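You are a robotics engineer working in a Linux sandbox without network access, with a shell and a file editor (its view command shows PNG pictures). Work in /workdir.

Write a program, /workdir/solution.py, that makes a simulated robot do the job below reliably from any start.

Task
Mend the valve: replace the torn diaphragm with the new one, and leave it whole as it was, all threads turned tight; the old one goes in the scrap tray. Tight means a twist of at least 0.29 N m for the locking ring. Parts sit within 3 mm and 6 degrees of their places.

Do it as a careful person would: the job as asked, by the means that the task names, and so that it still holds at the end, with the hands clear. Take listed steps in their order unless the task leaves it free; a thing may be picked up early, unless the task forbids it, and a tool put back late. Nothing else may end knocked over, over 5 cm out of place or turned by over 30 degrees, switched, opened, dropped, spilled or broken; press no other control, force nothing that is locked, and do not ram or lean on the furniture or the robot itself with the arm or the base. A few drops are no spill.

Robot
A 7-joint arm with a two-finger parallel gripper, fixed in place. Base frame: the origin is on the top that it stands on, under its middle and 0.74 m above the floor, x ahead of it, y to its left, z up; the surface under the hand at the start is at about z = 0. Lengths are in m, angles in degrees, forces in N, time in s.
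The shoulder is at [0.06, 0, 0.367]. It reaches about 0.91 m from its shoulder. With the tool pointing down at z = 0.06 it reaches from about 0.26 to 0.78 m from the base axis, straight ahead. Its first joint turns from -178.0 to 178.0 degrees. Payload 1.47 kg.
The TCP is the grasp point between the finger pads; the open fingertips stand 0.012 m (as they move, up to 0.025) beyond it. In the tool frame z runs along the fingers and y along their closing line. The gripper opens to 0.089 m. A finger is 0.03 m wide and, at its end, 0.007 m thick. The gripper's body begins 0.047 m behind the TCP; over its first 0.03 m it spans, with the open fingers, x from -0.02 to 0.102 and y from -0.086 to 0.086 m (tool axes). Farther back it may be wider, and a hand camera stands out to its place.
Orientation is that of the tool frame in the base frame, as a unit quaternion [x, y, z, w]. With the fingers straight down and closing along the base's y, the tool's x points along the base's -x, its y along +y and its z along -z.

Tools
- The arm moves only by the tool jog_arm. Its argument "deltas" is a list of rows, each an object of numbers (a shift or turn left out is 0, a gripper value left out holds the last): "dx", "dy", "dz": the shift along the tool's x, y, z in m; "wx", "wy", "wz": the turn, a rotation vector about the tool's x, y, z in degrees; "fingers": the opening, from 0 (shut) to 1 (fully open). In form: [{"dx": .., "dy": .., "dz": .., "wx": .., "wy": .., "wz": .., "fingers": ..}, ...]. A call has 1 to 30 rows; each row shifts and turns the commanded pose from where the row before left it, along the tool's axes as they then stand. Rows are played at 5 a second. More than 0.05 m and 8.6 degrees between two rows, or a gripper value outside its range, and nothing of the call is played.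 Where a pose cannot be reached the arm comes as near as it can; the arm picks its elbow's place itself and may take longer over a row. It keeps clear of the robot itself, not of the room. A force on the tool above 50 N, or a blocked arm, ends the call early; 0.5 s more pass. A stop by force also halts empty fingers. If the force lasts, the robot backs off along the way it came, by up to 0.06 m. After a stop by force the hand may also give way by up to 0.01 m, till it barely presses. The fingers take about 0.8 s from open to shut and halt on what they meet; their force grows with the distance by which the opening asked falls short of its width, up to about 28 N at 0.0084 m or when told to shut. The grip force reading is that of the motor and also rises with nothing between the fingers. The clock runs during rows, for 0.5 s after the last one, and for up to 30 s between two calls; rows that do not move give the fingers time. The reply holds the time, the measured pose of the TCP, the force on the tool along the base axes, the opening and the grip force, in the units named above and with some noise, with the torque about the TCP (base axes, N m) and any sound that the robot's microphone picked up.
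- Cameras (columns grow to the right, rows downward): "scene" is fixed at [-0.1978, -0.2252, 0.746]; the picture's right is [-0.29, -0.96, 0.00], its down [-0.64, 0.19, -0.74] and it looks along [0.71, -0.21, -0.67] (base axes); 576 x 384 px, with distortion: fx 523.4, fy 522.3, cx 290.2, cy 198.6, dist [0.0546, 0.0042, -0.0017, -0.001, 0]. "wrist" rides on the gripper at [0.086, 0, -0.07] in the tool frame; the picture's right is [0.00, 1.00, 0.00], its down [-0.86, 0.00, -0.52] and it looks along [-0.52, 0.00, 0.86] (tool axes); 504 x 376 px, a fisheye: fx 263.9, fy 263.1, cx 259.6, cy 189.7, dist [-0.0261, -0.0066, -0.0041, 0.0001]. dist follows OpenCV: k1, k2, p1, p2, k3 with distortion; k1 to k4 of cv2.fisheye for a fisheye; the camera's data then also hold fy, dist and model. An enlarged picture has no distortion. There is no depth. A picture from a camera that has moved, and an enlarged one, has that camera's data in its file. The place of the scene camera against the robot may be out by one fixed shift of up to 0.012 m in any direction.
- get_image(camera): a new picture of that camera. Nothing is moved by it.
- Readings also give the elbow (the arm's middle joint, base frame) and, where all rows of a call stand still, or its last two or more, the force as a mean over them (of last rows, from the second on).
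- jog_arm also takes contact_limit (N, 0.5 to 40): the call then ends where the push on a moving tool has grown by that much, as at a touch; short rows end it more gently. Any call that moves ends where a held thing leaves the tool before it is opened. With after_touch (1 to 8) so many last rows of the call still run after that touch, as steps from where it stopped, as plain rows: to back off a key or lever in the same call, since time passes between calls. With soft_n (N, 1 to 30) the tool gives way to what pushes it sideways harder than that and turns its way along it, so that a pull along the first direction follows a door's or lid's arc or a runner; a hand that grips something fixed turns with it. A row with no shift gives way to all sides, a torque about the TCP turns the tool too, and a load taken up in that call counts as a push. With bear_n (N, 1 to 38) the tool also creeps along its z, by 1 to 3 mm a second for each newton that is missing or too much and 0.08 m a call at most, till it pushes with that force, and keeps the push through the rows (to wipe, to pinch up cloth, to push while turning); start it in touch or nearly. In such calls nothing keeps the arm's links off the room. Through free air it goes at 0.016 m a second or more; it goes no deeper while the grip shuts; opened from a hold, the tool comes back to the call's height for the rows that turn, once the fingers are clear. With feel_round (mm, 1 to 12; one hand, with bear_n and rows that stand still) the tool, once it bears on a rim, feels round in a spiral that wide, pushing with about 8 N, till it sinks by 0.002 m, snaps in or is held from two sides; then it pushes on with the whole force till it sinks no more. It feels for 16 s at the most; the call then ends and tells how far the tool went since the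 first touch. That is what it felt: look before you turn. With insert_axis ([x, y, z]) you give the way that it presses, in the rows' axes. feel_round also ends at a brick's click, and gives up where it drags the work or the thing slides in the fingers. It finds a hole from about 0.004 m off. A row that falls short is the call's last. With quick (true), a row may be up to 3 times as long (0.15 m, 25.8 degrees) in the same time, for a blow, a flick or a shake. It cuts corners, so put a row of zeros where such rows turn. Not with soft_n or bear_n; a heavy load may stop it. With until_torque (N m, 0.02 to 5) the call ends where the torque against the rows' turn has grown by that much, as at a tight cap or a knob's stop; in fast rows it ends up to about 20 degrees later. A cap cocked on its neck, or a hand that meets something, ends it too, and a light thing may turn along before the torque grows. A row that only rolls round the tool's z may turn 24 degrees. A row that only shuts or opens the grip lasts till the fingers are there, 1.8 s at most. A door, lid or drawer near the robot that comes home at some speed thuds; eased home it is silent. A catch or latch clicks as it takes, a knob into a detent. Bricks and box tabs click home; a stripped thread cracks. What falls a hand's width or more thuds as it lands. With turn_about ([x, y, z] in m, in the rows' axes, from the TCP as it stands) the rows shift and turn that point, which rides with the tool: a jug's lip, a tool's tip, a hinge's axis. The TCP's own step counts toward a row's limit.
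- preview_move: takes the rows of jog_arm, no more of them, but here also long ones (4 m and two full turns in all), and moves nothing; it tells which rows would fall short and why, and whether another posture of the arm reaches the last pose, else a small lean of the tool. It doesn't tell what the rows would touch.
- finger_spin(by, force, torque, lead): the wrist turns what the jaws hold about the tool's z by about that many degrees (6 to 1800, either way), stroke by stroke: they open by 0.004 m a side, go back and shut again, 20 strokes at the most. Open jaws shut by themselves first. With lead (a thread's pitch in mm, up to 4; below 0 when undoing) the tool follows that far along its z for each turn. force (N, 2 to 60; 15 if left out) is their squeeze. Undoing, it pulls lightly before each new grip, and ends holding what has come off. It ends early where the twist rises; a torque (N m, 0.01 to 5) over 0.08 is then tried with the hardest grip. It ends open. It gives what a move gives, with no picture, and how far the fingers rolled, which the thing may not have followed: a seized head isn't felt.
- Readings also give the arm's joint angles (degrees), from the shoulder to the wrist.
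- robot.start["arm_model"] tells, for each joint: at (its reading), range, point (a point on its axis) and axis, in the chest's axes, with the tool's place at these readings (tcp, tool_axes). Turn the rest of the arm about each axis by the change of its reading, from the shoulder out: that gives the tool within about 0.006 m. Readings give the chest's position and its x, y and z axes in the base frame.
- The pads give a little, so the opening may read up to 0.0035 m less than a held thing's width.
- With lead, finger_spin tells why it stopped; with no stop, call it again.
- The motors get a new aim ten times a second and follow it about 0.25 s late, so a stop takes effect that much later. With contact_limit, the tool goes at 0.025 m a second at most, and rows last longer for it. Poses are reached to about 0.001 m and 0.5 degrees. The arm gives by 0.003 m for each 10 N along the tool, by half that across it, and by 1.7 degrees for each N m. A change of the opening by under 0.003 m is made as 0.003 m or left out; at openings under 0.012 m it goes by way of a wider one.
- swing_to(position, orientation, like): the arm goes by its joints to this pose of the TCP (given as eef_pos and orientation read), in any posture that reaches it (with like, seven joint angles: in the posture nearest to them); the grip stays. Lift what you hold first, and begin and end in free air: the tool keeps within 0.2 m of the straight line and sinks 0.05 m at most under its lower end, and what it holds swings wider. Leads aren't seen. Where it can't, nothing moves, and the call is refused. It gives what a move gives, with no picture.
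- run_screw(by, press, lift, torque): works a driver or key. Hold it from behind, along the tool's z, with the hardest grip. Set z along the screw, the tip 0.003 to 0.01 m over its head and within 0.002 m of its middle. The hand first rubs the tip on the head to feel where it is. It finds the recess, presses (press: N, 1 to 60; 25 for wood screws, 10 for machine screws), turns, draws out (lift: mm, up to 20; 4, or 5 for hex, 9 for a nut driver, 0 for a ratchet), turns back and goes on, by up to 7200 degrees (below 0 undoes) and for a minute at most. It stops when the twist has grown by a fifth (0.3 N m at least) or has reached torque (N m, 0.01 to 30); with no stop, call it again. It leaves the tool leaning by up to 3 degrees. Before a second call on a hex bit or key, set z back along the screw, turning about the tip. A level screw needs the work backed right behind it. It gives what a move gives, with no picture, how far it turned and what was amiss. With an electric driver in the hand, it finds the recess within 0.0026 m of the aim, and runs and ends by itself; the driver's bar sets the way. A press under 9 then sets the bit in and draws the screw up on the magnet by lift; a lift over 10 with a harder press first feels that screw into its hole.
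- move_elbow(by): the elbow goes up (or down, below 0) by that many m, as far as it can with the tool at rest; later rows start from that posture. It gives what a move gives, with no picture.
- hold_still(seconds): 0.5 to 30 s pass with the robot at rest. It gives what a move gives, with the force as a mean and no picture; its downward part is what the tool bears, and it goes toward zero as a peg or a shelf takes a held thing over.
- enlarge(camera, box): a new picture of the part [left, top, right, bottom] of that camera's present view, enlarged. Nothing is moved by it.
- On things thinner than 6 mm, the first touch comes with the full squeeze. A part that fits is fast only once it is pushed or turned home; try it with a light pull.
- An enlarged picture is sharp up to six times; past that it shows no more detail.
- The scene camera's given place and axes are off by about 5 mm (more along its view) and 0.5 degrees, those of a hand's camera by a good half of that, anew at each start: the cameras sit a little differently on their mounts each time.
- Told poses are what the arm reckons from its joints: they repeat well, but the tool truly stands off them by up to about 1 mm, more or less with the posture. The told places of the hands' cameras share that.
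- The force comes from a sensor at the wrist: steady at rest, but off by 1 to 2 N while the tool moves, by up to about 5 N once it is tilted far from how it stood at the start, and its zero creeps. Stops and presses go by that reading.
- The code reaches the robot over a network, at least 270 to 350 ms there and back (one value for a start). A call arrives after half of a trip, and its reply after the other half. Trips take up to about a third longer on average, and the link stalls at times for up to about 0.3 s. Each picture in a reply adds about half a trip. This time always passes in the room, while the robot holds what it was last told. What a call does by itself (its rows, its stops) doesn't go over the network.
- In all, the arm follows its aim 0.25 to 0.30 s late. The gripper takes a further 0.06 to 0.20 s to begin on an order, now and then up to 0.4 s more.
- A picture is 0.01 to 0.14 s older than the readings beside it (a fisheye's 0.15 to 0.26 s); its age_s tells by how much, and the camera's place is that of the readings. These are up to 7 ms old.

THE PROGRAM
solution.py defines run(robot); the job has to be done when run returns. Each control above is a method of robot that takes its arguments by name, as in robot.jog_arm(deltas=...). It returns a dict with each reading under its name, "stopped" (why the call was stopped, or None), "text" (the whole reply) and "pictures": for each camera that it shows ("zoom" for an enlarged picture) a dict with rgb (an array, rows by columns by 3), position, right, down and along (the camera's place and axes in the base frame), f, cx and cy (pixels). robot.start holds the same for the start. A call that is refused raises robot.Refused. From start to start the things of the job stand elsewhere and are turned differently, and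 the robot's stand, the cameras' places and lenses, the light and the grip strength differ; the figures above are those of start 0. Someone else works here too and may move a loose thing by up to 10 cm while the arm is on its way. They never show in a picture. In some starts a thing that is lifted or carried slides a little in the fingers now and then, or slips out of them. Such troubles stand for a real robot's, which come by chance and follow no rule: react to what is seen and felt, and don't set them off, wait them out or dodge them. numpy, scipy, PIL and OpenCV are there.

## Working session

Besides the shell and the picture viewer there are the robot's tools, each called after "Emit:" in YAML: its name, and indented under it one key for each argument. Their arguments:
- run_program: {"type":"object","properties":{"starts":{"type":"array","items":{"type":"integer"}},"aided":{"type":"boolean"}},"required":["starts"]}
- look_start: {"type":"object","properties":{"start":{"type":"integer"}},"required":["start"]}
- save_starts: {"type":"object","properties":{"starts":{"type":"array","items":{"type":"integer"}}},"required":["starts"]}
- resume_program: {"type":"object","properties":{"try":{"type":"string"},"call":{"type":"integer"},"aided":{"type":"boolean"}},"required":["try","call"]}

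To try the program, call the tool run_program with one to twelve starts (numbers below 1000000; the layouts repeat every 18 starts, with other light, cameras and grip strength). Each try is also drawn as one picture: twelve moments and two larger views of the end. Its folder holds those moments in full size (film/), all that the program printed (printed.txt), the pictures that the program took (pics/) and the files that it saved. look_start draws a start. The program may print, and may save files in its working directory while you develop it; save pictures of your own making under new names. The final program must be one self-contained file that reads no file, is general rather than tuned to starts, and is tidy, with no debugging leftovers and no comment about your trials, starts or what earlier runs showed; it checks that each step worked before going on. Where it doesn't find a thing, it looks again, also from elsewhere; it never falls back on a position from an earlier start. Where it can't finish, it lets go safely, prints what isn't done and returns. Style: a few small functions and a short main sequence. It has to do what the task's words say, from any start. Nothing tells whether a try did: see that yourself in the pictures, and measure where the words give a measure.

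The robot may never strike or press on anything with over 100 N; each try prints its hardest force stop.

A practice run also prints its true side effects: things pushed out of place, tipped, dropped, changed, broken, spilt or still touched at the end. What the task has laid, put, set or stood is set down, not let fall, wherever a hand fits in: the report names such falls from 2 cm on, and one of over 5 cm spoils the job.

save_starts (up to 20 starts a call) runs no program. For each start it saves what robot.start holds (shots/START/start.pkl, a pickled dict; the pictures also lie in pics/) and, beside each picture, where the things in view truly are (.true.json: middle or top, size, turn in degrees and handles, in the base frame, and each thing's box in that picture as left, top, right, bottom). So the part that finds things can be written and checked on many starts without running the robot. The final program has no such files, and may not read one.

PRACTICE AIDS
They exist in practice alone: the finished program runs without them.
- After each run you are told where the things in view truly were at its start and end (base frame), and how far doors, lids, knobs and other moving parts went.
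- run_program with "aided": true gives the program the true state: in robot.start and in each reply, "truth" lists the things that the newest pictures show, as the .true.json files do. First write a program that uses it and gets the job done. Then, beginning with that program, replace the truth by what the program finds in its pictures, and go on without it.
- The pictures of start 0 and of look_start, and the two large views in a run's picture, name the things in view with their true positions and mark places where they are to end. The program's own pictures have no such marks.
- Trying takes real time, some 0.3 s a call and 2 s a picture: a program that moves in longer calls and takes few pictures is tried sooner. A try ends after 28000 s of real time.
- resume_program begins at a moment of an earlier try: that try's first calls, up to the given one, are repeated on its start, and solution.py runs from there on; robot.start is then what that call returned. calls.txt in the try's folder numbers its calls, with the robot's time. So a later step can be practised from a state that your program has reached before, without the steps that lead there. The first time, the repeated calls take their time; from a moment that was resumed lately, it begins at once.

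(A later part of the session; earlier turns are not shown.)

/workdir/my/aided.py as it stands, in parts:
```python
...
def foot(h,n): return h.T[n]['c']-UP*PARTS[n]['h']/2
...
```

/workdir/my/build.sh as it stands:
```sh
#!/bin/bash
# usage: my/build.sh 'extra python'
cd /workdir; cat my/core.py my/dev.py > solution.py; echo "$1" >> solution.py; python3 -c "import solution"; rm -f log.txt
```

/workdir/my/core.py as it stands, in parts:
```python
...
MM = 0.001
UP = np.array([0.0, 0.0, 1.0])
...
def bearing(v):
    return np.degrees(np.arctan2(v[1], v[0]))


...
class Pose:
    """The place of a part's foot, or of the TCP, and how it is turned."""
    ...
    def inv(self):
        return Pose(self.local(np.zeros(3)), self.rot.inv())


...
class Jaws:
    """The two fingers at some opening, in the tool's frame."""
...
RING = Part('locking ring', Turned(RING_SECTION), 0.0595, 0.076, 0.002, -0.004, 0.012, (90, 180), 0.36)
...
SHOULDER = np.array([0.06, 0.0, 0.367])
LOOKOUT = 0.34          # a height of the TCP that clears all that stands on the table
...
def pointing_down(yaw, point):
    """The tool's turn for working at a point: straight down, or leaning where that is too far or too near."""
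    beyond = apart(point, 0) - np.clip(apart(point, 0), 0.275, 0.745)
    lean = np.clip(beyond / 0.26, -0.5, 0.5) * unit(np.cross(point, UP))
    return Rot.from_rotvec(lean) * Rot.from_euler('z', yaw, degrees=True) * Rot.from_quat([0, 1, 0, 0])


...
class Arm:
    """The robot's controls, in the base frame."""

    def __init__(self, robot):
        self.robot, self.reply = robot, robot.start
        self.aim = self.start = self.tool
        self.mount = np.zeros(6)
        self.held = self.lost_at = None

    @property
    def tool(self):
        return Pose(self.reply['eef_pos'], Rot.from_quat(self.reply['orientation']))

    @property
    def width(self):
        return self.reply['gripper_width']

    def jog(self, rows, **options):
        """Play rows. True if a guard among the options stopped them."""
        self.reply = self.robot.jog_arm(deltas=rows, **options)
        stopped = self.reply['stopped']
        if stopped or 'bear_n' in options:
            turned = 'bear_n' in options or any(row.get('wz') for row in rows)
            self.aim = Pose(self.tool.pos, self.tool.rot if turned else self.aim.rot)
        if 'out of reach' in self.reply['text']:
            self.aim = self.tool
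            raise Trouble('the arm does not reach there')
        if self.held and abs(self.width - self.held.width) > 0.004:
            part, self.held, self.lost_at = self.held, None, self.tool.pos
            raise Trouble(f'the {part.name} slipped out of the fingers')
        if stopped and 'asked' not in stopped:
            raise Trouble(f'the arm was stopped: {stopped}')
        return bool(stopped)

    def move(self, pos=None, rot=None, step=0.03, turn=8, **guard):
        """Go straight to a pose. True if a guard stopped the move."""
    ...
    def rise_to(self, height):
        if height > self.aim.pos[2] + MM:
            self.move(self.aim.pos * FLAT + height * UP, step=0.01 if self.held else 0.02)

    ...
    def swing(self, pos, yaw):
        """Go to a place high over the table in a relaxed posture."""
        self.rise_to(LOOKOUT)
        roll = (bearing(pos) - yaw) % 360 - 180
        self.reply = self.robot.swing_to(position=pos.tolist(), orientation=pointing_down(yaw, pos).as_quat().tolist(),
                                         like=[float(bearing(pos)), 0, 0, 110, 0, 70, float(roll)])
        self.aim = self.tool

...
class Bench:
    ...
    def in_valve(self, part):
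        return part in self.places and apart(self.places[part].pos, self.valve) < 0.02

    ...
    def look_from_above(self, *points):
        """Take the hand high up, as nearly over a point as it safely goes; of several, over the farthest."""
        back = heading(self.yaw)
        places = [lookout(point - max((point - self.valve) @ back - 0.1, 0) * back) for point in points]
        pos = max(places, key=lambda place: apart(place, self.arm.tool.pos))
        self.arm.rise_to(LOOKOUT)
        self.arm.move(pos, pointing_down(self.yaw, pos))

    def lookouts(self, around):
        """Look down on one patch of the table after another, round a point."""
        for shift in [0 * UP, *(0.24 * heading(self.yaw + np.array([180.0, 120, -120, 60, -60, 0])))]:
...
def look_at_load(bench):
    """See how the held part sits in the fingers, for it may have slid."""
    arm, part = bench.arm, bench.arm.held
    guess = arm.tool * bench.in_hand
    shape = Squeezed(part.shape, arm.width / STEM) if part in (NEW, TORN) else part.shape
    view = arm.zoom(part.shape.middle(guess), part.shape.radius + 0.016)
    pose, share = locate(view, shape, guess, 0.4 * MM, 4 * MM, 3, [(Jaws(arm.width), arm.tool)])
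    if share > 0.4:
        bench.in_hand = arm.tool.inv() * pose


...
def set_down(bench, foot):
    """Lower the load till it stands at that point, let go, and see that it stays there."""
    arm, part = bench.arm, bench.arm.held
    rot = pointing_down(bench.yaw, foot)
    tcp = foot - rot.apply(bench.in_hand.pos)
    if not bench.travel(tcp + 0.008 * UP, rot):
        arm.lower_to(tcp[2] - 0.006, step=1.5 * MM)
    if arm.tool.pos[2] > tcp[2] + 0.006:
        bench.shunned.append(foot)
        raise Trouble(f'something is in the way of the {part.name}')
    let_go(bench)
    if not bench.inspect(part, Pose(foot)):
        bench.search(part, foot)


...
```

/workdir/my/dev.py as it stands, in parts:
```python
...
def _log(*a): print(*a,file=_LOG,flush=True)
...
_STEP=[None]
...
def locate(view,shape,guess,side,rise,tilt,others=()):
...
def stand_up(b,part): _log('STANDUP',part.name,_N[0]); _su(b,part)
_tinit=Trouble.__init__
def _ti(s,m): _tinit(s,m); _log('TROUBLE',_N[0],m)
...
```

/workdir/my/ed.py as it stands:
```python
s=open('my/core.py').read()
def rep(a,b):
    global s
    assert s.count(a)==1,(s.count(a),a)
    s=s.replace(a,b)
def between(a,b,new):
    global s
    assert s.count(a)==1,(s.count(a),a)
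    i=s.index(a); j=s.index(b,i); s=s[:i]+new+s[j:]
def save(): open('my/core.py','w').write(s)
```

```bash
cd /workdir; python3 - <<'E'
exec(open('my/ed.py').read())
rep("""    pose, share = locate(view, shape, guess, 0.4 * MM, 4 * MM, 3, [(Jaws(arm.width), arm.tool)])
    if share > 0.4:
        bench.in_hand = arm.tool.inv() * pose
""","""    for side, tilt in ((0.4 * MM, 3), (3 * MM, 8)):
        pose, share = locate(view, shape, guess, side, 7 * MM, tilt, [(Jaws(arm.width), arm.tool)])
        if share > 0.4:
            bench.in_hand = arm.tool.inv() * pose
            return
""")
rep("""    if arm.tool.pos[2] > tcp[2] + 0.006:
        bench.shunned""","""    if arm.tool.pos[2] > tcp[2] + 0.003:
        look_at_load(bench)
    if (arm.tool * bench.in_hand).pos[2] > foot[2] + 0.006:
        bench.shunned""")
rep("""        self.arm.rise_to(LOOKOUT)
        self.arm.move(pos, pointing_down(self.yaw, pos))
""","""        self.arm.rise_to(LOOKOUT)
        if self.arm.wound_up:
            self.arm.swing(pos, self.yaw)
        self.arm.move(pos, pointing_down(self.yaw, pos))
""")
rep('''    def jog(self, rows''','''    @property
    def wound_up(self):
        """Whether the shoulder has drifted far from facing the hand."""
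        return abs(self.reply['joint angles'][0] - bearing(self.tool.pos - SHOULDER)) > 55

    def jog(self, rows''')
save()
s=open('my/dev.py').read()
s=s.replace("_tinit=Trouble","""SLIDE=0; LATE=0; _SKIP=[0]
_rr=reach_round
def reach_round(b,part):
    _rr(b,part)
    if _RNG[0] is None: _RNG[0]=np.random.default_rng(int(abs(b.valve[0])*1e7)+int(abs(b.arm.mount[0])*1e8))
    if SLIDE and _RNG[0].random()<SLIDE and not (part is RING and b.in_valve(part)):
        d=_RNG[0].uniform(0.002,min(0.012,part.shape.height-part.tips-0.003)); b.arm.move(b.arm.aim.pos+d*UP); p=b.places[part]; b.places[part]=Pose(p.pos+d*UP,p.rot)
        _SKIP[0]=_STEP[0]=='fit' and _RNG[0].random()<LATE; _log('INJECT slide',part.name,round(d*1000,1),'late',_SKIP[0],_N[0])
_lal=look_at_load
def look_at_load(b):
    if _SKIP[0]: _SKIP[0]=0
    else: _lal(b)
_tinit=Trouble""")
open('my/dev.py','w').write(s)
E
my/build.sh "SLIDE=0.8; LATE=0.4"
```

```text
(no output)
```

Emit:
run_program:
  starts: [162,163,164,165,166,167]
  aided: true

```text
start 162: the program ran to its end; ended at 892 s after 547 calls; force stops 0; side effects: none; picture: runs/033_start162/film.png
truly, at the start (base frame, m): new diaphragm middle [0.406, -0.434, 0.011], turned 89.0 degrees; valve bonnet middle [0.375, -0.233, 0.093], turned -45.0 degrees; locking ring middle [0.375, -0.233, 0.074], turned -45.0 degrees; valve scrap top [0.587, -0.375, 0.004], turned -45.0 degrees; leaflet middle [0.631, -0.126, 0.133], turned -34.0 degrees; scrap tray middle [0.587, -0.375, 0.012], turned -45.0 degrees
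truly, at the end (base frame, m): valve bonnet middle [0.374, -0.233, 0.093], turned -45.0 degrees; locking ring middle [0.375, -0.233, 0.074], turned -77.0 degrees; torn diaphragm middle [0.59, -0.372, 0.015], turned -45.0 degrees; valve scrap top [0.587, -0.375, 0.004], turned -45.0 degrees; leaflet middle [0.631, -0.126, 0.133], turned -34.0 degrees; scrap tray middle [0.587, -0.375, 0.012], turned -45.0 degrees
Trying again, as the fingers missed the support plate.
Trying again, as the arm was stopped: stopped in row 15: it sank and bears again, or is held from two sides; the commanded pose is now the measured one.
The valve is mended.

start 163: the program ran to its end; ended at 814 s after 496 calls; force stops 0; side effects: none; picture: runs/033_start163/film.png
truly, at the start (base frame, m): new diaphragm middle [0.45, -0.329, 0.011], turned 84.0 degrees; valve bonnet middle [0.481, -0.198, 0.093], turned -45.0 degrees; locking ring middle [0.481, -0.198, 0.074], turned -45.0 degrees; valve scrap top [0.625, -0.417, 0.004], turned -50.0 degrees; leaflet middle [0.722, -0.112, 0.133], turned -36.0 degrees
truly, at the end (base frame, m): valve bonnet middle [0.481, -0.198, 0.093], turned -45.0 degrees; locking ring middle [0.481, -0.198, 0.074], turned -74.0 degrees; torn diaphragm middle [0.618, -0.414, 0.015], turned -45.0 degrees; valve scrap top [0.625, -0.417, 0.004], turned -50.0 degrees; leaflet middle [0.722, -0.112, 0.133], turned -36.0 degrees; scrap tray middle [0.625, -0.417, 0.012], turned -50.0 degrees
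Trying again, as the arm was stopped: stopped in row 15: it sank and bears again, or is held from two sides; the commanded pose is now the measured one.
Trying again, as the arm was stopped: stopped in row 15: it sank and bears again, or is held from two sides; the commanded pose is now the measured one.
The valve is mended.

start 164: the program ran to its end; ended at 955 s after 544 calls; force stops 0; side effects: none; picture: runs/033_start164/film.png
truly, at the start (base frame, m): new diaphragm middle [0.271, -0.383, 0.011], turned 173.0 degrees; valve bonnet middle [0.375, -0.304, 0.093], turned -45.0 degrees; locking ring middle [0.375, -0.304, 0.074], turned -45.0 degrees; valve scrap top [0.556, -0.521, 0.004], turned 119.0 degrees; leaflet middle [0.482, -0.086, 0.133], turned -42.0 degrees
truly, at the end (base frame, m): valve bonnet middle [0.376, -0.305, 0.093], turned -44.0 degrees; locking ring middle [0.375, -0.304, 0.074], turned -76.0 degrees; torn diaphragm middle [0.547, -0.504, 0.015], turned -45.0 degrees; valve scrap top [0.556, -0.521, 0.004], turned 119.0 degrees; leaflet middle [0.482, -0.086, 0.133], turned -42.0 degrees; scrap tray middle [0.556, -0.521, 0.012], turned 119.0 degrees
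Trying again, as the arm was stopped: stopped in row 15: it sank and bears again, or is held from two sides; the commanded pose is now the measured one.
Trying again, as the valve spring does not go home.
Trying again, as the valve bonnet does not go home.
The valve is mended.

start 165: the program ran to its end; ended at 794 s after 476 calls; force stops 0; side effects: none; picture: runs/033_start165/film.png
truly, at the start (base frame, m): new diaphragm middle [0.319, -0.234, 0.011], turned -110.0 degrees; valve bonnet middle [0.375, -0.163, 0.093], turned -45.0 degrees; locking ring middle [0.375, -0.163, 0.074], turned -45.0 degrees; valve scrap top [0.487, -0.381, 0.004], turned -160.0 degrees; leaflet middle [0.529, -0.051, 0.133], turned -39.0 degrees; scrap tray middle [0.487, -0.381, 0.012], turned -160.0 degrees
truly, at the end (base frame, m): valve bonnet middle [0.375, -0.163, 0.093], turned -44.0 degrees; locking ring middle [0.375, -0.163, 0.074], turned -66.0 degrees; torn diaphragm middle [0.49, -0.378, 0.015], turned -45.0 degrees; valve scrap top [0.487, -0.382, 0.004], turned -159.0 degrees; leaflet middle [0.529, -0.051, 0.133], turned -39.0 degrees; scrap tray middle [0.487, -0.382, 0.012], turned -159.0 degrees
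Trying again, as the valve bonnet does not go home.
The valve is mended.

start 166: the program ran to its end; ended at 923 s after 528 calls; force stops 0; side effects: none; picture: runs/033_start166/film.png
truly, at the start (base frame, m): new diaphragm middle [0.499, -0.553, 0.011], turned -130.0 degrees; valve bonnet middle [0.481, -0.269, 0.093], turned -45.0 degrees; locking ring middle [0.481, -0.269, 0.074], turned -45.0 degrees; valve scrap top [0.693, -0.41, 0.004], turned -45.0 degrees; leaflet middle [0.703, -0.122, 0.133], turned -47.0 degrees
truly, at the end (base frame, m): valve bonnet middle [0.48, -0.268, 0.093], turned -36.0 degrees; locking ring middle [0.481, -0.269, 0.074], turned -85.0 degrees; torn diaphragm middle [0.67, -0.401, 0.015], turned -45.0 degrees; valve scrap top [0.693, -0.41, 0.004], turned -45.0 degrees; leaflet middle [0.703, -0.122, 0.133], turned -47.0 degrees; scrap tray middle [0.693, -0.41, 0.012], turned -45.0 degrees
Trying again, as the arm was stopped: stopped in row 15: it sank and bears again, or is held from two sides; the commanded pose is now the measured one.
Trying again, as the valve spring slipped out of the fingers.
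Trying again, as the locking ring does not go home.
Trying again, as the arm was stopped: stopped in row 15: it sank and bears again, or is held from two sides; the commanded pose is now the measured one.
The valve is mended.

start 167: the program ran to its end; ended at 918 s after 551 calls; force stops 0; side effects: none; picture: runs/033_start167/film.png
truly, at the start (base frame, m): new diaphragm middle [0.54, -0.448, 0.011], turned -155.0 degrees; valve bonnet middle [0.481, -0.269, 0.093], turned -45.0 degrees; locking ring middle [0.481, -0.269, 0.074], turned -45.0 degrees; valve scrap top [0.693, -0.41, 0.004], turned -45.0 degrees
truly, at the end (base frame, m): valve bonnet middle [0.481, -0.269, 0.093], turned -45.0 degrees; locking ring middle [0.481, -0.269, 0.074], turned -76.0 degrees; torn diaphragm middle [0.67, -0.4, 0.015], turned -45.0 degrees; valve scrap top [0.693, -0.41, 0.004], turned -45.0 degrees; leaflet middle [0.687, -0.086, 0.133], turned -50.0 degrees; scrap tray middle [0.693, -0.41, 0.012], turned -45.0 degrees
Trying again, as the fingers missed the support plate.
Trying again, as the valve spring does not go home.
The valve is mended.
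```

```bash
cd /workdir; ls; ls runs | tail -5; wc my/core.py; sed -n 1,420p my/core.py
```

```text
my
pics
runs
shots
solution.py
start0
033_start163
033_start164
033_start165
033_start166
033_start167
 1102  6723 52839 my/core.py
"""Mend the valve: take it apart, scrap the torn diaphragm, and rebuild it round the new one.

All parts are round. They are located by drawing their known shapes onto the edges in the hand
camera's pictures. Lengths are in m and angles in degrees, unless a comment says otherwise.
"""
from dataclasses import dataclass

import cv2
import numpy as np
from scipy.optimize import least_squares
from scipy.spatial.transform import Rotation as Rot

MM = 0.001
UP = np.array([0.0, 0.0, 1.0])
FLAT = np.array([1.0, 1.0, 0.0])


class Trouble(Exception):
    """A step did not work."""


# ---------------------------------------------------------------- geometry

def unit(v):
    return v / np.maximum(np.linalg.norm(v, axis=-1, keepdims=True), 1e-12)


def apart(a, b):
    """The level distance between points."""
    return np.linalg.norm((a - b) * FLAT, axis=-1)


def heading(angle):
    return np.stack([np.cos(np.radians(angle)), np.sin(np.radians(angle)), 0.0 * angle], -1)


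def bearing(v):
    return np.degrees(np.arctan2(v[1], v[0]))


def grid(half, step):
    """A level square of points round the origin."""
    s = np.arange(-round(half / step), round(half / step) + 1) * step
    return np.dstack([*np.meshgrid(s, s), np.zeros((len(s), len(s)))])


class Pose:
    """The place of a part's foot, or of the TCP, and how it is turned."""

    def __init__(self, pos, rot=Rot.identity()):
        self.pos, self.rot = np.array(pos, float), rot
        self.axis = rot.apply(UP)
        self.tilt = np.degrees(np.arccos(np.clip(self.axis[2], -1, 1)))

    def world(self, points):
        return points @ self.rot.as_matrix().T + self.pos

    def local(self, points):
        return (points - self.pos) @ self.rot.as_matrix()

    def __mul__(self, other):
        return Pose(self.world(other.pos), self.rot * other.rot)

    def inv(self):
        return Pose(self.local(np.zeros(3)), self.rot.inv())


# ---------------------------------------------------------------- shapes

class Turned:
    """A body of revolution, given by closed sections of (radius, height) in mm."""
    vagueness = 0.003   # by what share it may look larger or smaller than it is
    shows_tilt = True   # whether its outline tells a small tilt
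    proof = 0.55        # the share of its outline that a picture must bear out

    def __init__(self, *sections):
        self.sections = [np.array(s) * MM for s in sections]
        r, z = self.corners = np.vstack(self.sections).T
        self.radius, self.height, self.waist = r.max(), z.max(), z[r == r.max()].mean()
        solid = np.zeros((700, 400), np.uint8)
        for section in self.sections:
            cv2.fillPoly(solid, [np.round(section * 1e4 + [0, 100]).astype(np.int32)], 1)
        self.solid = cv2.erode(solid, np.ones((5, 5))) > 0
        rows, columns = np.nonzero(solid)
        mass_height = np.average(rows - 100, weights=columns) / 1e4
        self.topples = np.degrees(np.arctan2(self.radius, mass_height))     # from this tilt on

    def holds(self, p):
        r = np.minimum(np.hypot(p[..., 0], p[..., 1]) * 1e4, 399)
        return self.solid[np.clip(p[..., 2] * 1e4 + 100, 0, 699).astype(int), r.astype(int)]

    def middle(self, pose):
        return pose.world(self.height / 2 * UP)

    def resting(self, spot, tilt, towards):
        """Its pose on the table with its axis tilted towards a bearing."""
        (r, z), rot = self.corners, Rot.from_rotvec(tilt * heading(towards + 90), degrees=True)
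        lowest = np.min(z * np.cos(np.radians(tilt)) - r * np.sin(np.radians(tilt)))
        return Pose(spot - lowest * UP, rot)

    def edges(self, eye, gap):
        """Points and directions along the rims, and along the flanks' outlines as seen from eye."""
        points, along = [], []
        for section in self.sections:
            for (r, z), (r1, z1) in zip(section, np.roll(section, -1, 0)):
                out = heading(np.linspace(0, 360, int(2 * np.pi * r / gap), endpoint=False))
                points.append(r * out + z * UP)
                along.append(np.cross(UP, out))
                if min(r, r1) > 0 and abs(z1 - z) > gap:
                    cos = (r + (r1 - r) * (eye[2] - z) / (z1 - z)) / apart(eye, 0)
                    share = np.arange(gap / 2, abs(z1 - z), gap)[:, None] / abs(z1 - z)
                    for side in (-1, 1) if abs(cos) < 1 else ():
                        out = heading(bearing(eye) + side * np.degrees(np.arccos(cos)))
                        flank = (r1 - r) * out + (z1 - z) * UP
                        points.append(r * out + z * UP + share * flank)
                        along.append(0 * share + unit(flank))
        return np.vstack(points), np.vstack(along)


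class Coil(Turned):
    """A coil spring, sizes in mm: a tube that shows its two flat end turns, and from the side all four."""
    vagueness, shows_tilt, proof = 0.03, False, 0.45

    def __init__(self, radius, wire, height):
        inner, outer = radius - 0.6 * wire, radius + 0.6 * wire
        super().__init__([(inner, wire), (outer, wire), (outer, height - wire), (inner, height - wire)])
        self.mid, self.wire = radius * MM, wire * MM
        self.radius, self.height = self.mid + self.wire, height * MM

    def edges(self, eye, gap):
        turn = self.mid * heading(np.arange(0, 360, np.degrees(gap / self.mid)))
        count = 2 if abs(eye[2]) > apart(eye, 0) else 4
        line = np.vstack([turn + z * UP for z in np.linspace(self.wire, self.height - self.wire, count)])
        along = unit(np.cross(UP, line))
        side = self.wire * unit(np.cross(along, line - eye))
        return np.vstack([line + side, line - side]), np.vstack([along, along])


class Squeezed:
    """A soft shape, narrowed along its y by the fingers."""
    vagueness, shows_tilt = 0.03, True

    def __init__(self, shape, factor):
        self.shape, self.scale = shape, np.array([1, factor, 1])

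    def holds(self, p):
        return self.shape.holds(p / self.scale)

    def edges(self, eye, gap):
        points, along = self.shape.edges(eye / self.scale, gap)
        return points * self.scale, unit(along * self.scale)


class Jaws:
    """The two fingers at some opening, in the tool's frame."""

    def __init__(self, opening):
        self.opening = opening
        self.tip = np.interp(opening, [0, 0.018, 0.04, 0.062, 0.089], [0.025, 0.0257, 0.0247, 0.021, 0.0125])

    def holds(self, p):
        beside, behind = abs(p[..., 1]) - self.opening / 2, self.tip - p[..., 2]
        return (abs(p[..., 0]) < 0.015) & (behind > 0) & (beside > 0) & (beside < 0.008 + 0.008 * (behind > 0.016))


@dataclass(eq=False)
class Part:
    name: str
    shape: Turned
    width: float    # between the fingers that hold it
    opening: float  # of the fingers that go round it
    tips: float     # height of the fingertips over its foot
    seat: float     # height of its foot over the valve's seat, when fitted
    mouth: float    # that height where it begins to go on
    toppled: tuple  # the tilts at which it may lie after a fall
    hint: float = 0.55  # the share of its outline that a picture from high above must bear out


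def raised(section, by):
    return [(r, z + by) for r, z in section]


DIAPHRAGM_SECTION = [(0, 0), (19.3, 0), (20.55, 1), (20.55, 4), (6, 4), (6, 20.5), (4.5, 22), (0, 22)]
PLATE_SECTION = [(6.3, 0), (19.45, 0), (19.45, 3), (9, 3), (9, 14), (6.3, 14)]
RING_SECTION = [(26.5, 0), (28.5, 0), (28.5, 23), (27.5, 24), (20.9, 24), (20.9, 15), (26.5, 15)]
BONNET_SECTION = [(0, 0), (25.35, 0), (25.35, 5), (20, 5), (19, 17), (16, 20), (12.95, 20), (12.95, 25.5),
                  (12.95, 33.9), (12.95, 39.4), (11.45, 41), (5, 41), (1.9, 41), (0, 41)]
BODY = Turned([(0, -4), (25.3, -4), (25.3, 6), (22.4, 6), (21.4, 5), (21.4, 0), (9, 0), (6.9, 0), (0, 0)])
WHOLE_VALVE = Turned(raised(BONNET_SECTION, 6), raised(RING_SECTION, -4))

TORN = Part('torn diaphragm', Turned(DIAPHRAGM_SECTION), 0.010, 0.028, 0.009, 0.0, 0.006, (131,))
NEW = Part('new diaphragm', Turned(DIAPHRAGM_SECTION), 0.010, 0.028, 0.009, 0.0, 0.006, (131,))
PLATE = Part('support plate', Turned(PLATE_SECTION), 0.018, 0.032, 0.005, 0.004, 0.022, (133, 180))
SPRING = Part('valve spring', Coil(11.25, 0.8, 14), 0.0248, 0.038, 0.002, 0.007, 0.020, (90,), 0.3)
BONNET = Part('valve bonnet', Turned(BONNET_SECTION), 0.026, 0.044, 0.021, 0.006, 0.022, (110,), 0.26)
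RING = Part('locking ring', Turned(RING_SECTION), 0.0595, 0.076, 0.002, -0.004, 0.012, (90, 180), 0.36)

STACK = [NEW, TORN, PLATE, SPRING, BONNET, RING]

# What each part has to be centred on as it goes in; None is the valve's body.
GUIDES = {NEW: [None], PLATE: [NEW], SPRING: [NEW, PLATE], BONNET: [None], RING: [None, BONNET]}

STEM = 0.012
SEAT_HEIGHT = 0.066     # of the valve's seat over the table
PIPE_HEIGHT = 0.042     # of the pipe's axis
THREAD, PITCH = 0.006, 0.0025
TIGHT = 0.4             # N m, with a margin over the 0.29 asked
TRAY_SIZE, TRAY_RIM, TRAY_FLOOR = np.array([0.10, 0.13]), 0.024, 0.004
TOPPLED = 20            # the tilt from which a part has to be stood up before it can be taken
LEANING = (10, 20, 30, 40, 55, 70, 85, 100, 115, 150, 165)  # tilts of a part that has fallen against something
SHOULDER = np.array([0.06, 0.0, 0.367])
LOOKOUT = 0.34          # a height of the TCP that clears all that stands on the table


def covers(upper, lower):
    """Whether the one part can come to sit on or round the other."""
    return STACK.index(upper) > STACK.index(lower) and upper is not TORN


# ---------------------------------------------------------------- seeing

class View:
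    """A picture with its camera; mount is the camera's shift and turn (rad) off its told place."""

    def __init__(self, picture, mount=np.zeros(6)):
        self.picture = picture
        axes = np.array([picture['right'], picture['down'], picture['along']]).T
        self.eye = picture['position'] + axes @ mount[:3]
        self.axes = axes @ Rot.from_rotvec(mount[3:]).as_matrix()
        self.rgb = cv2.GaussianBlur(picture['rgb'].astype(np.float32), (0, 0), 0.8)

    def project(self, points):
        lens, q = self.picture, (points - self.eye) @ self.axes
        xy = q[..., :2] / np.maximum(q[..., 2:], MM)
        if lens.get('model') == 'fisheye':
            angle = np.arctan(np.linalg.norm(xy, axis=-1, keepdims=True))
            xy = unit(xy) * angle * np.polyval([*lens['dist'][::-1], 1], angle ** 2)
        return (xy * [lens['f'], lens.get('fy', lens['f'])] + [lens['cx'], lens['cy']]).astype(np.float32)

    def sample(self, points, image=None):
        """The colours at a table of points; black outside the picture."""
        return cv2.remap(self.rgb if image is None else image, self.project(points), None, cv2.INTER_LINEAR)

    def shows(self, points):
        uv = self.project(points)
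        return ((uv > 2) & (uv < np.array(self.rgb.shape[1::-1]) - 3)).all(-1)

    def pixel(self, point):
        """The size of a pixel at that point."""
        side = unit(np.cross(self.axes[:, 1], point - self.eye))
        return MM / np.linalg.norm(self.project(point + MM * side) - self.project(point))

    def edge_map(self, blur):
        """The edges' directions as doubled angles, about 1 long on any clear edge."""
        gx, gy = (cv2.Sobel(self.rgb, cv2.CV_32F, *order, scale=1 / 8) for order in ((1, 0), (0, 1)))
        noise = (0.03 * (self.rgb.mean(2) + 40)) ** 2
        doubled = np.dstack([(gx * gx - gy * gy).sum(2), (2 * gx * gy).sum(2)])
        return cv2.GaussianBlur(doubled / ((gx * gx + gy * gy).sum(2) + noise)[..., None], (0, 0), blur)


def outline(view, shape, pose, others, gap):
    """The shape's edges that neither it nor the other (shape, pose) pairs hide from the camera."""
    points, along = shape.edges(pose.local(view.eye), gap)
    points, along = pose.world(points), pose.rot.apply(along)
    rays = points[:, None] + unit(view.eye - points)[:, None] * np.arange(0.4, 60, 0.7)[:, None] * MM
    seen = np.ones(len(points), bool)
    for solid, place in [(shape, pose), *others]:
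        seen &= ~solid.holds(place.local(rays)).any(1)
    return points[seen], along[seen]


def match(view, edge_map, shape, pose, shifts, others=()):
    """How well the shape's outline runs along the picture's edges at each shift from the pose."""
    points, along = outline(view, shape, pose, others, 3 * MM)
    if len(points) < 10:
        return np.zeros(len(shifts))
    u, v = unit(view.project(points + MM * along) - view.project(points)).T
    return (view.sample(points + shifts[:, None], edge_map) * np.c_[v * v - u * u, -2 * u * v]).sum(2).mean(1)


def nearest_edges(view, points, along, reach):
    """For each outline point: the way across it, how far that way the picture has an edge, and how clear."""
    across = unit(np.cross(along, points - view.eye))
    step = 0.7 * view.pixel(points.mean(0))
    s = np.arange(-int(reach / step) - 2, int(reach / step) + 3) * step
    line = points[:, None] + across[:, None] * s[:, None]
    colour = np.mean([view.sample(line + along[:, None] * step * k) for k in (-2, 0, 2)], 0)
    slope = np.linalg.norm(colour[:, 2:] - colour[:, :-2], axis=2)
    before, peak, after, s = slope[:, :-2], slope[:, 1:-1], slope[:, 2:], s[2:-2]
    contrast = peak / (colour[:, 2:-2].mean(2) + 40)
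    contrast *= (peak >= before) & (peak > after) & (contrast > 0.03) & view.shows(points)[:, None]
    best = np.arange(len(points)), (np.minimum(contrast, 0.3) ** 0.7 * np.exp(-(s / reach) ** 2)).argmax(1)
    nudge = (after - before)[best] / np.maximum(2 * (2 * peak - before - after)[best], 1e-6)
    return across, s[best[1]] + step * np.clip(nudge, -1, 1), np.minimum(contrast[best] / 0.1, 1)


def locate(view, shape, guess, side, rise, tilt, others=()):
    """Draw the shape's outline onto the picture's edges, from a guess that may be out by about side,
    rise and tilt. Returns the pose and the share of its outline that the picture bears out."""
    tilt = np.radians(tilt if shape.shows_tilt or guess.tilt > TOPPLED else 0.1)
    doubt = np.array([side, side, rise, tilt, tilt, shape.vagueness])
    scale = max(MM, 3 * view.pixel(guess.pos))
    levels = np.arange(-int(rise / scale), int(rise / scale) + 1)[:, None] * 2 * scale * UP
    shifts = (grid(2 * side, scale / 2).reshape(-1, 1, 3) + levels).reshape(-1, 3)
    scores = match(view, view.edge_map(0.3 * scale / view.pixel(guess.pos)), shape, guess, shifts, others)
    moved = np.r_[shifts[np.argmax(scores - 0.004 * ((shifts / doubt[:3]) ** 2).sum(1))], 0, 0, 0]
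    for reach in scale * np.array([1.3, 1.0, 0.7, 0.5, 0.4]):
        pose = Pose(guess.pos + moved[:3], guess.rot * Rot.from_rotvec([*moved[3:5], 0]))
        points, along = outline(view, shape, pose, others, 1.2 * MM)
        if len(points) < 20:
            return pose, 0.0
        across, offset, clear = nearest_edges(view, points, along, reach)
        swell = (across * (points - points.mean(0))).sum(1)
        slopes = np.c_[across, guess.rot.inv().apply(np.cross(points - pose.pos, across))[:, :2], swell]
        wanted = offset + slopes[:, :5] @ moved[:5]
        for _ in range(5):
            weight = clear / (1 + (2 * (wanted - slopes @ moved) / reach) ** 2) ** 2
            pull = slopes.T * weight * 300 / len(points) / reach ** 2
            moved = np.linalg.solve(pull @ slopes + np.diag(doubt ** -2), pull @ wanted)
    pose = Pose(guess.pos + moved[:3], guess.rot * Rot.from_rotvec([*moved[3:5], 0]))
    return pose, np.mean(clear * (abs(wanted - slopes @ moved) < reach / 2))


def candidates(view, shape, rests, half):
    """Poses of the shape in a square round each of the poses in which it may rest, the likeliest first."""
    tile, found = 0.06, []
    shifts = grid(tile / 2, 2 * MM).reshape(-1, 3)
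    edge_map = view.edge_map(max(MM / view.pixel(rests[0].pos), 0.3))
    for rest in rests:
        for middle in filter(view.shows, rest.pos + grid(half, tile).reshape(-1, 3)):
            scores = match(view, edge_map, shape, Pose(middle, rest.rot), shifts)
            found.append((scores.max(), Pose(middle + shifts[scores.argmax()], rest.rot)))
    return [pose for _, pose in sorted(found, key=lambda entry: -entry[0])]


def lumps(view, middle, radius, known):
    """Spots round a middle where a thing of that radius lies on its own, apart from the known
    cylinders (middle of the top, radius); the likeliest first."""
    step, level = 2 * MM, 0.008
    cells = grid(0.22, step) + middle + level * UP
    grey = np.log(view.rgb.mean(2) + 40)
    detail = np.clip(abs(grey - cv2.GaussianBlur(grey, (0, 0), 1.5)) / 0.02 - 0.5, 0, 1)
    detail = view.sample(cells, cv2.GaussianBlur(detail, (0, 0), 1)) * (apart(cells, view.eye) < 0.29)
    for top, wide in known:
        for z in (0, top[2]):
            detail *= apart(cells + (view.eye - cells) * (z - level) / (view.eye[2] - level), top) > wide + 3 * MM
    inner, outer = (cv2.GaussianBlur(detail, (0, 0), scale * radius / step) for scale in (0.6, 1.5))
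    score = inner - 1.5 * outer
    peaks = (score == cv2.dilate(score, np.ones([int(2 * radius / step)] * 2))) & (score > 0.04)
    return cells[peaks][np.argsort(-score[peaks])] * FLAT


def stands_out(view, shape, pose):
    """How much better the outline runs along the picture's edges at the pose than beside it."""
    shifts = np.vstack([0 * UP, 2.2 * shape.radius * heading(np.arange(0.0, 360, 15))])
    here, *beside = match(view, view.edge_map(0.6 * MM / view.pixel(pose.pos)), shape, pose, shifts)
    return here - np.quantile(beside, 0.9)


def right_colour(view, part, pose):
    """The two diaphragms have one shape, but only the new one has a blue stem, which shows when it stands."""
    red, _, blue = np.median(view.sample(pose.world(grid(2 * MM, MM) + 0.02 * UP)), (0, 1))
    return part not in (NEW, TORN) or pose.tilt > TOPPLED or (blue > 1.4 * red) == (part is NEW)


def lying_pose(view, part, spot, others):
    """How the part stands, lies or leans near a spot on the table; None if the picture doesn't show it there."""
    shape, fits = part.shape, {}
    handicaps = {tilt: 0.2 for tilt in LEANING if shape.shows_tilt} | {tilt: 0 for tilt in part.toppled} | {0: 0.1}
    for tilt, handicap in handicaps.items():
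        rests = [shape.resting(spot, tilt, towards) for towards in np.arange(0.0, 360, 15 if tilt % 180 else 360)]
        for guess in candidates(view, shape, rests, 0)[:2 if handicap else 4]:
            pose, share = locate(view, shape, guess, 2 * MM, 2 * MM, 8 if tilt else 1, others)
            contrast = stands_out(view, shape, pose)
            if share > part.hint and contrast > 0.18 and right_colour(view, part, pose):
                fits[pose] = share + contrast - handicap
    return max(fits, key=fits.get, default=None)


def find_tray(view, near):
    """The red tray's middle, with x along its short side; None if the picture doesn't show it."""
    step = 2 * MM
    cells = grid(0.45, step) + near * FLAT + TRAY_RIM / 2 * UP
    red, green, blue = np.moveaxis(view.sample(cells), 2, 0)
    mask = ((red > 2 * green + 5) & (red > 1.6 * blue)).astype(np.uint8)
    mask = cv2.morphologyEx(mask, cv2.MORPH_OPEN, np.ones((3, 3)))
    for contour in cv2.findContours(mask, cv2.RETR_EXTERNAL, cv2.CHAIN_APPROX_SIMPLE)[0]:
        (x, y), size, angle = cv2.minAreaRect(contour)
        if (abs(np.sort(size) * step - TRAY_SIZE) < 0.018).all():
            middle = (cells[0, 0] + [x * step, y * step, 0]) * FLAT + TRAY_FLOOR * UP
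            return Pose(middle, Rot.from_euler('z', angle + 90 * (size[0] > size[1]), degrees=True))


def pipe_bearing(view, valve):
    """The direction through the valve in which the picture has a white line on a darker ground."""
    angles = np.arange(0.0, 180.0)
    lengths = np.r_[np.arange(-0.1, -0.055, 0.004), np.arange(0.055, 0.1, 0.004)]
    lines = valve * FLAT + PIPE_HEIGHT * UP + heading(angles)[:, None] * lengths[:, None]
    white = [view.sample(lines + heading(angles + 90)[:, None] * side).min(2).mean(1) for side in (-0.02, 0, 0.02)]
    return angles[np.argmax(2 * white[1] - white[0] - white[2])]


def clutter(view, spot):
    """The share of the table round a spot that doesn't look bare."""
    colour = view.sample(spot + grid(0.04, 0.004)) + 10
    table = np.median(view.rgb, (0, 1)) + 10
    shade = np.log(colour / table)
    stained = np.ptp(shade, axis=2) > 0.25
    edged = np.hypot(*np.gradient(shade.mean(2))) > 0.08
    return np.mean(stained | edged | (shade.mean(2) < -0.8))


# ---------------------------------------------------------------- the arm

def pointing_down(yaw, point):
    """The tool's turn for working at a point: straight down, or leaning where that is too far or too near."""
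    beyond = apart(point, 0) - np.clip(apart(point, 0), 0.275, 0.745)
    lean = np.clip(beyond / 0.26, -0.5, 0.5) * unit(np.cross(point, UP))
    return Rot.from_rotvec(lean) * Rot.from_euler('z', yaw, degrees=True) * Rot.from_quat([0, 1, 0, 0])
```

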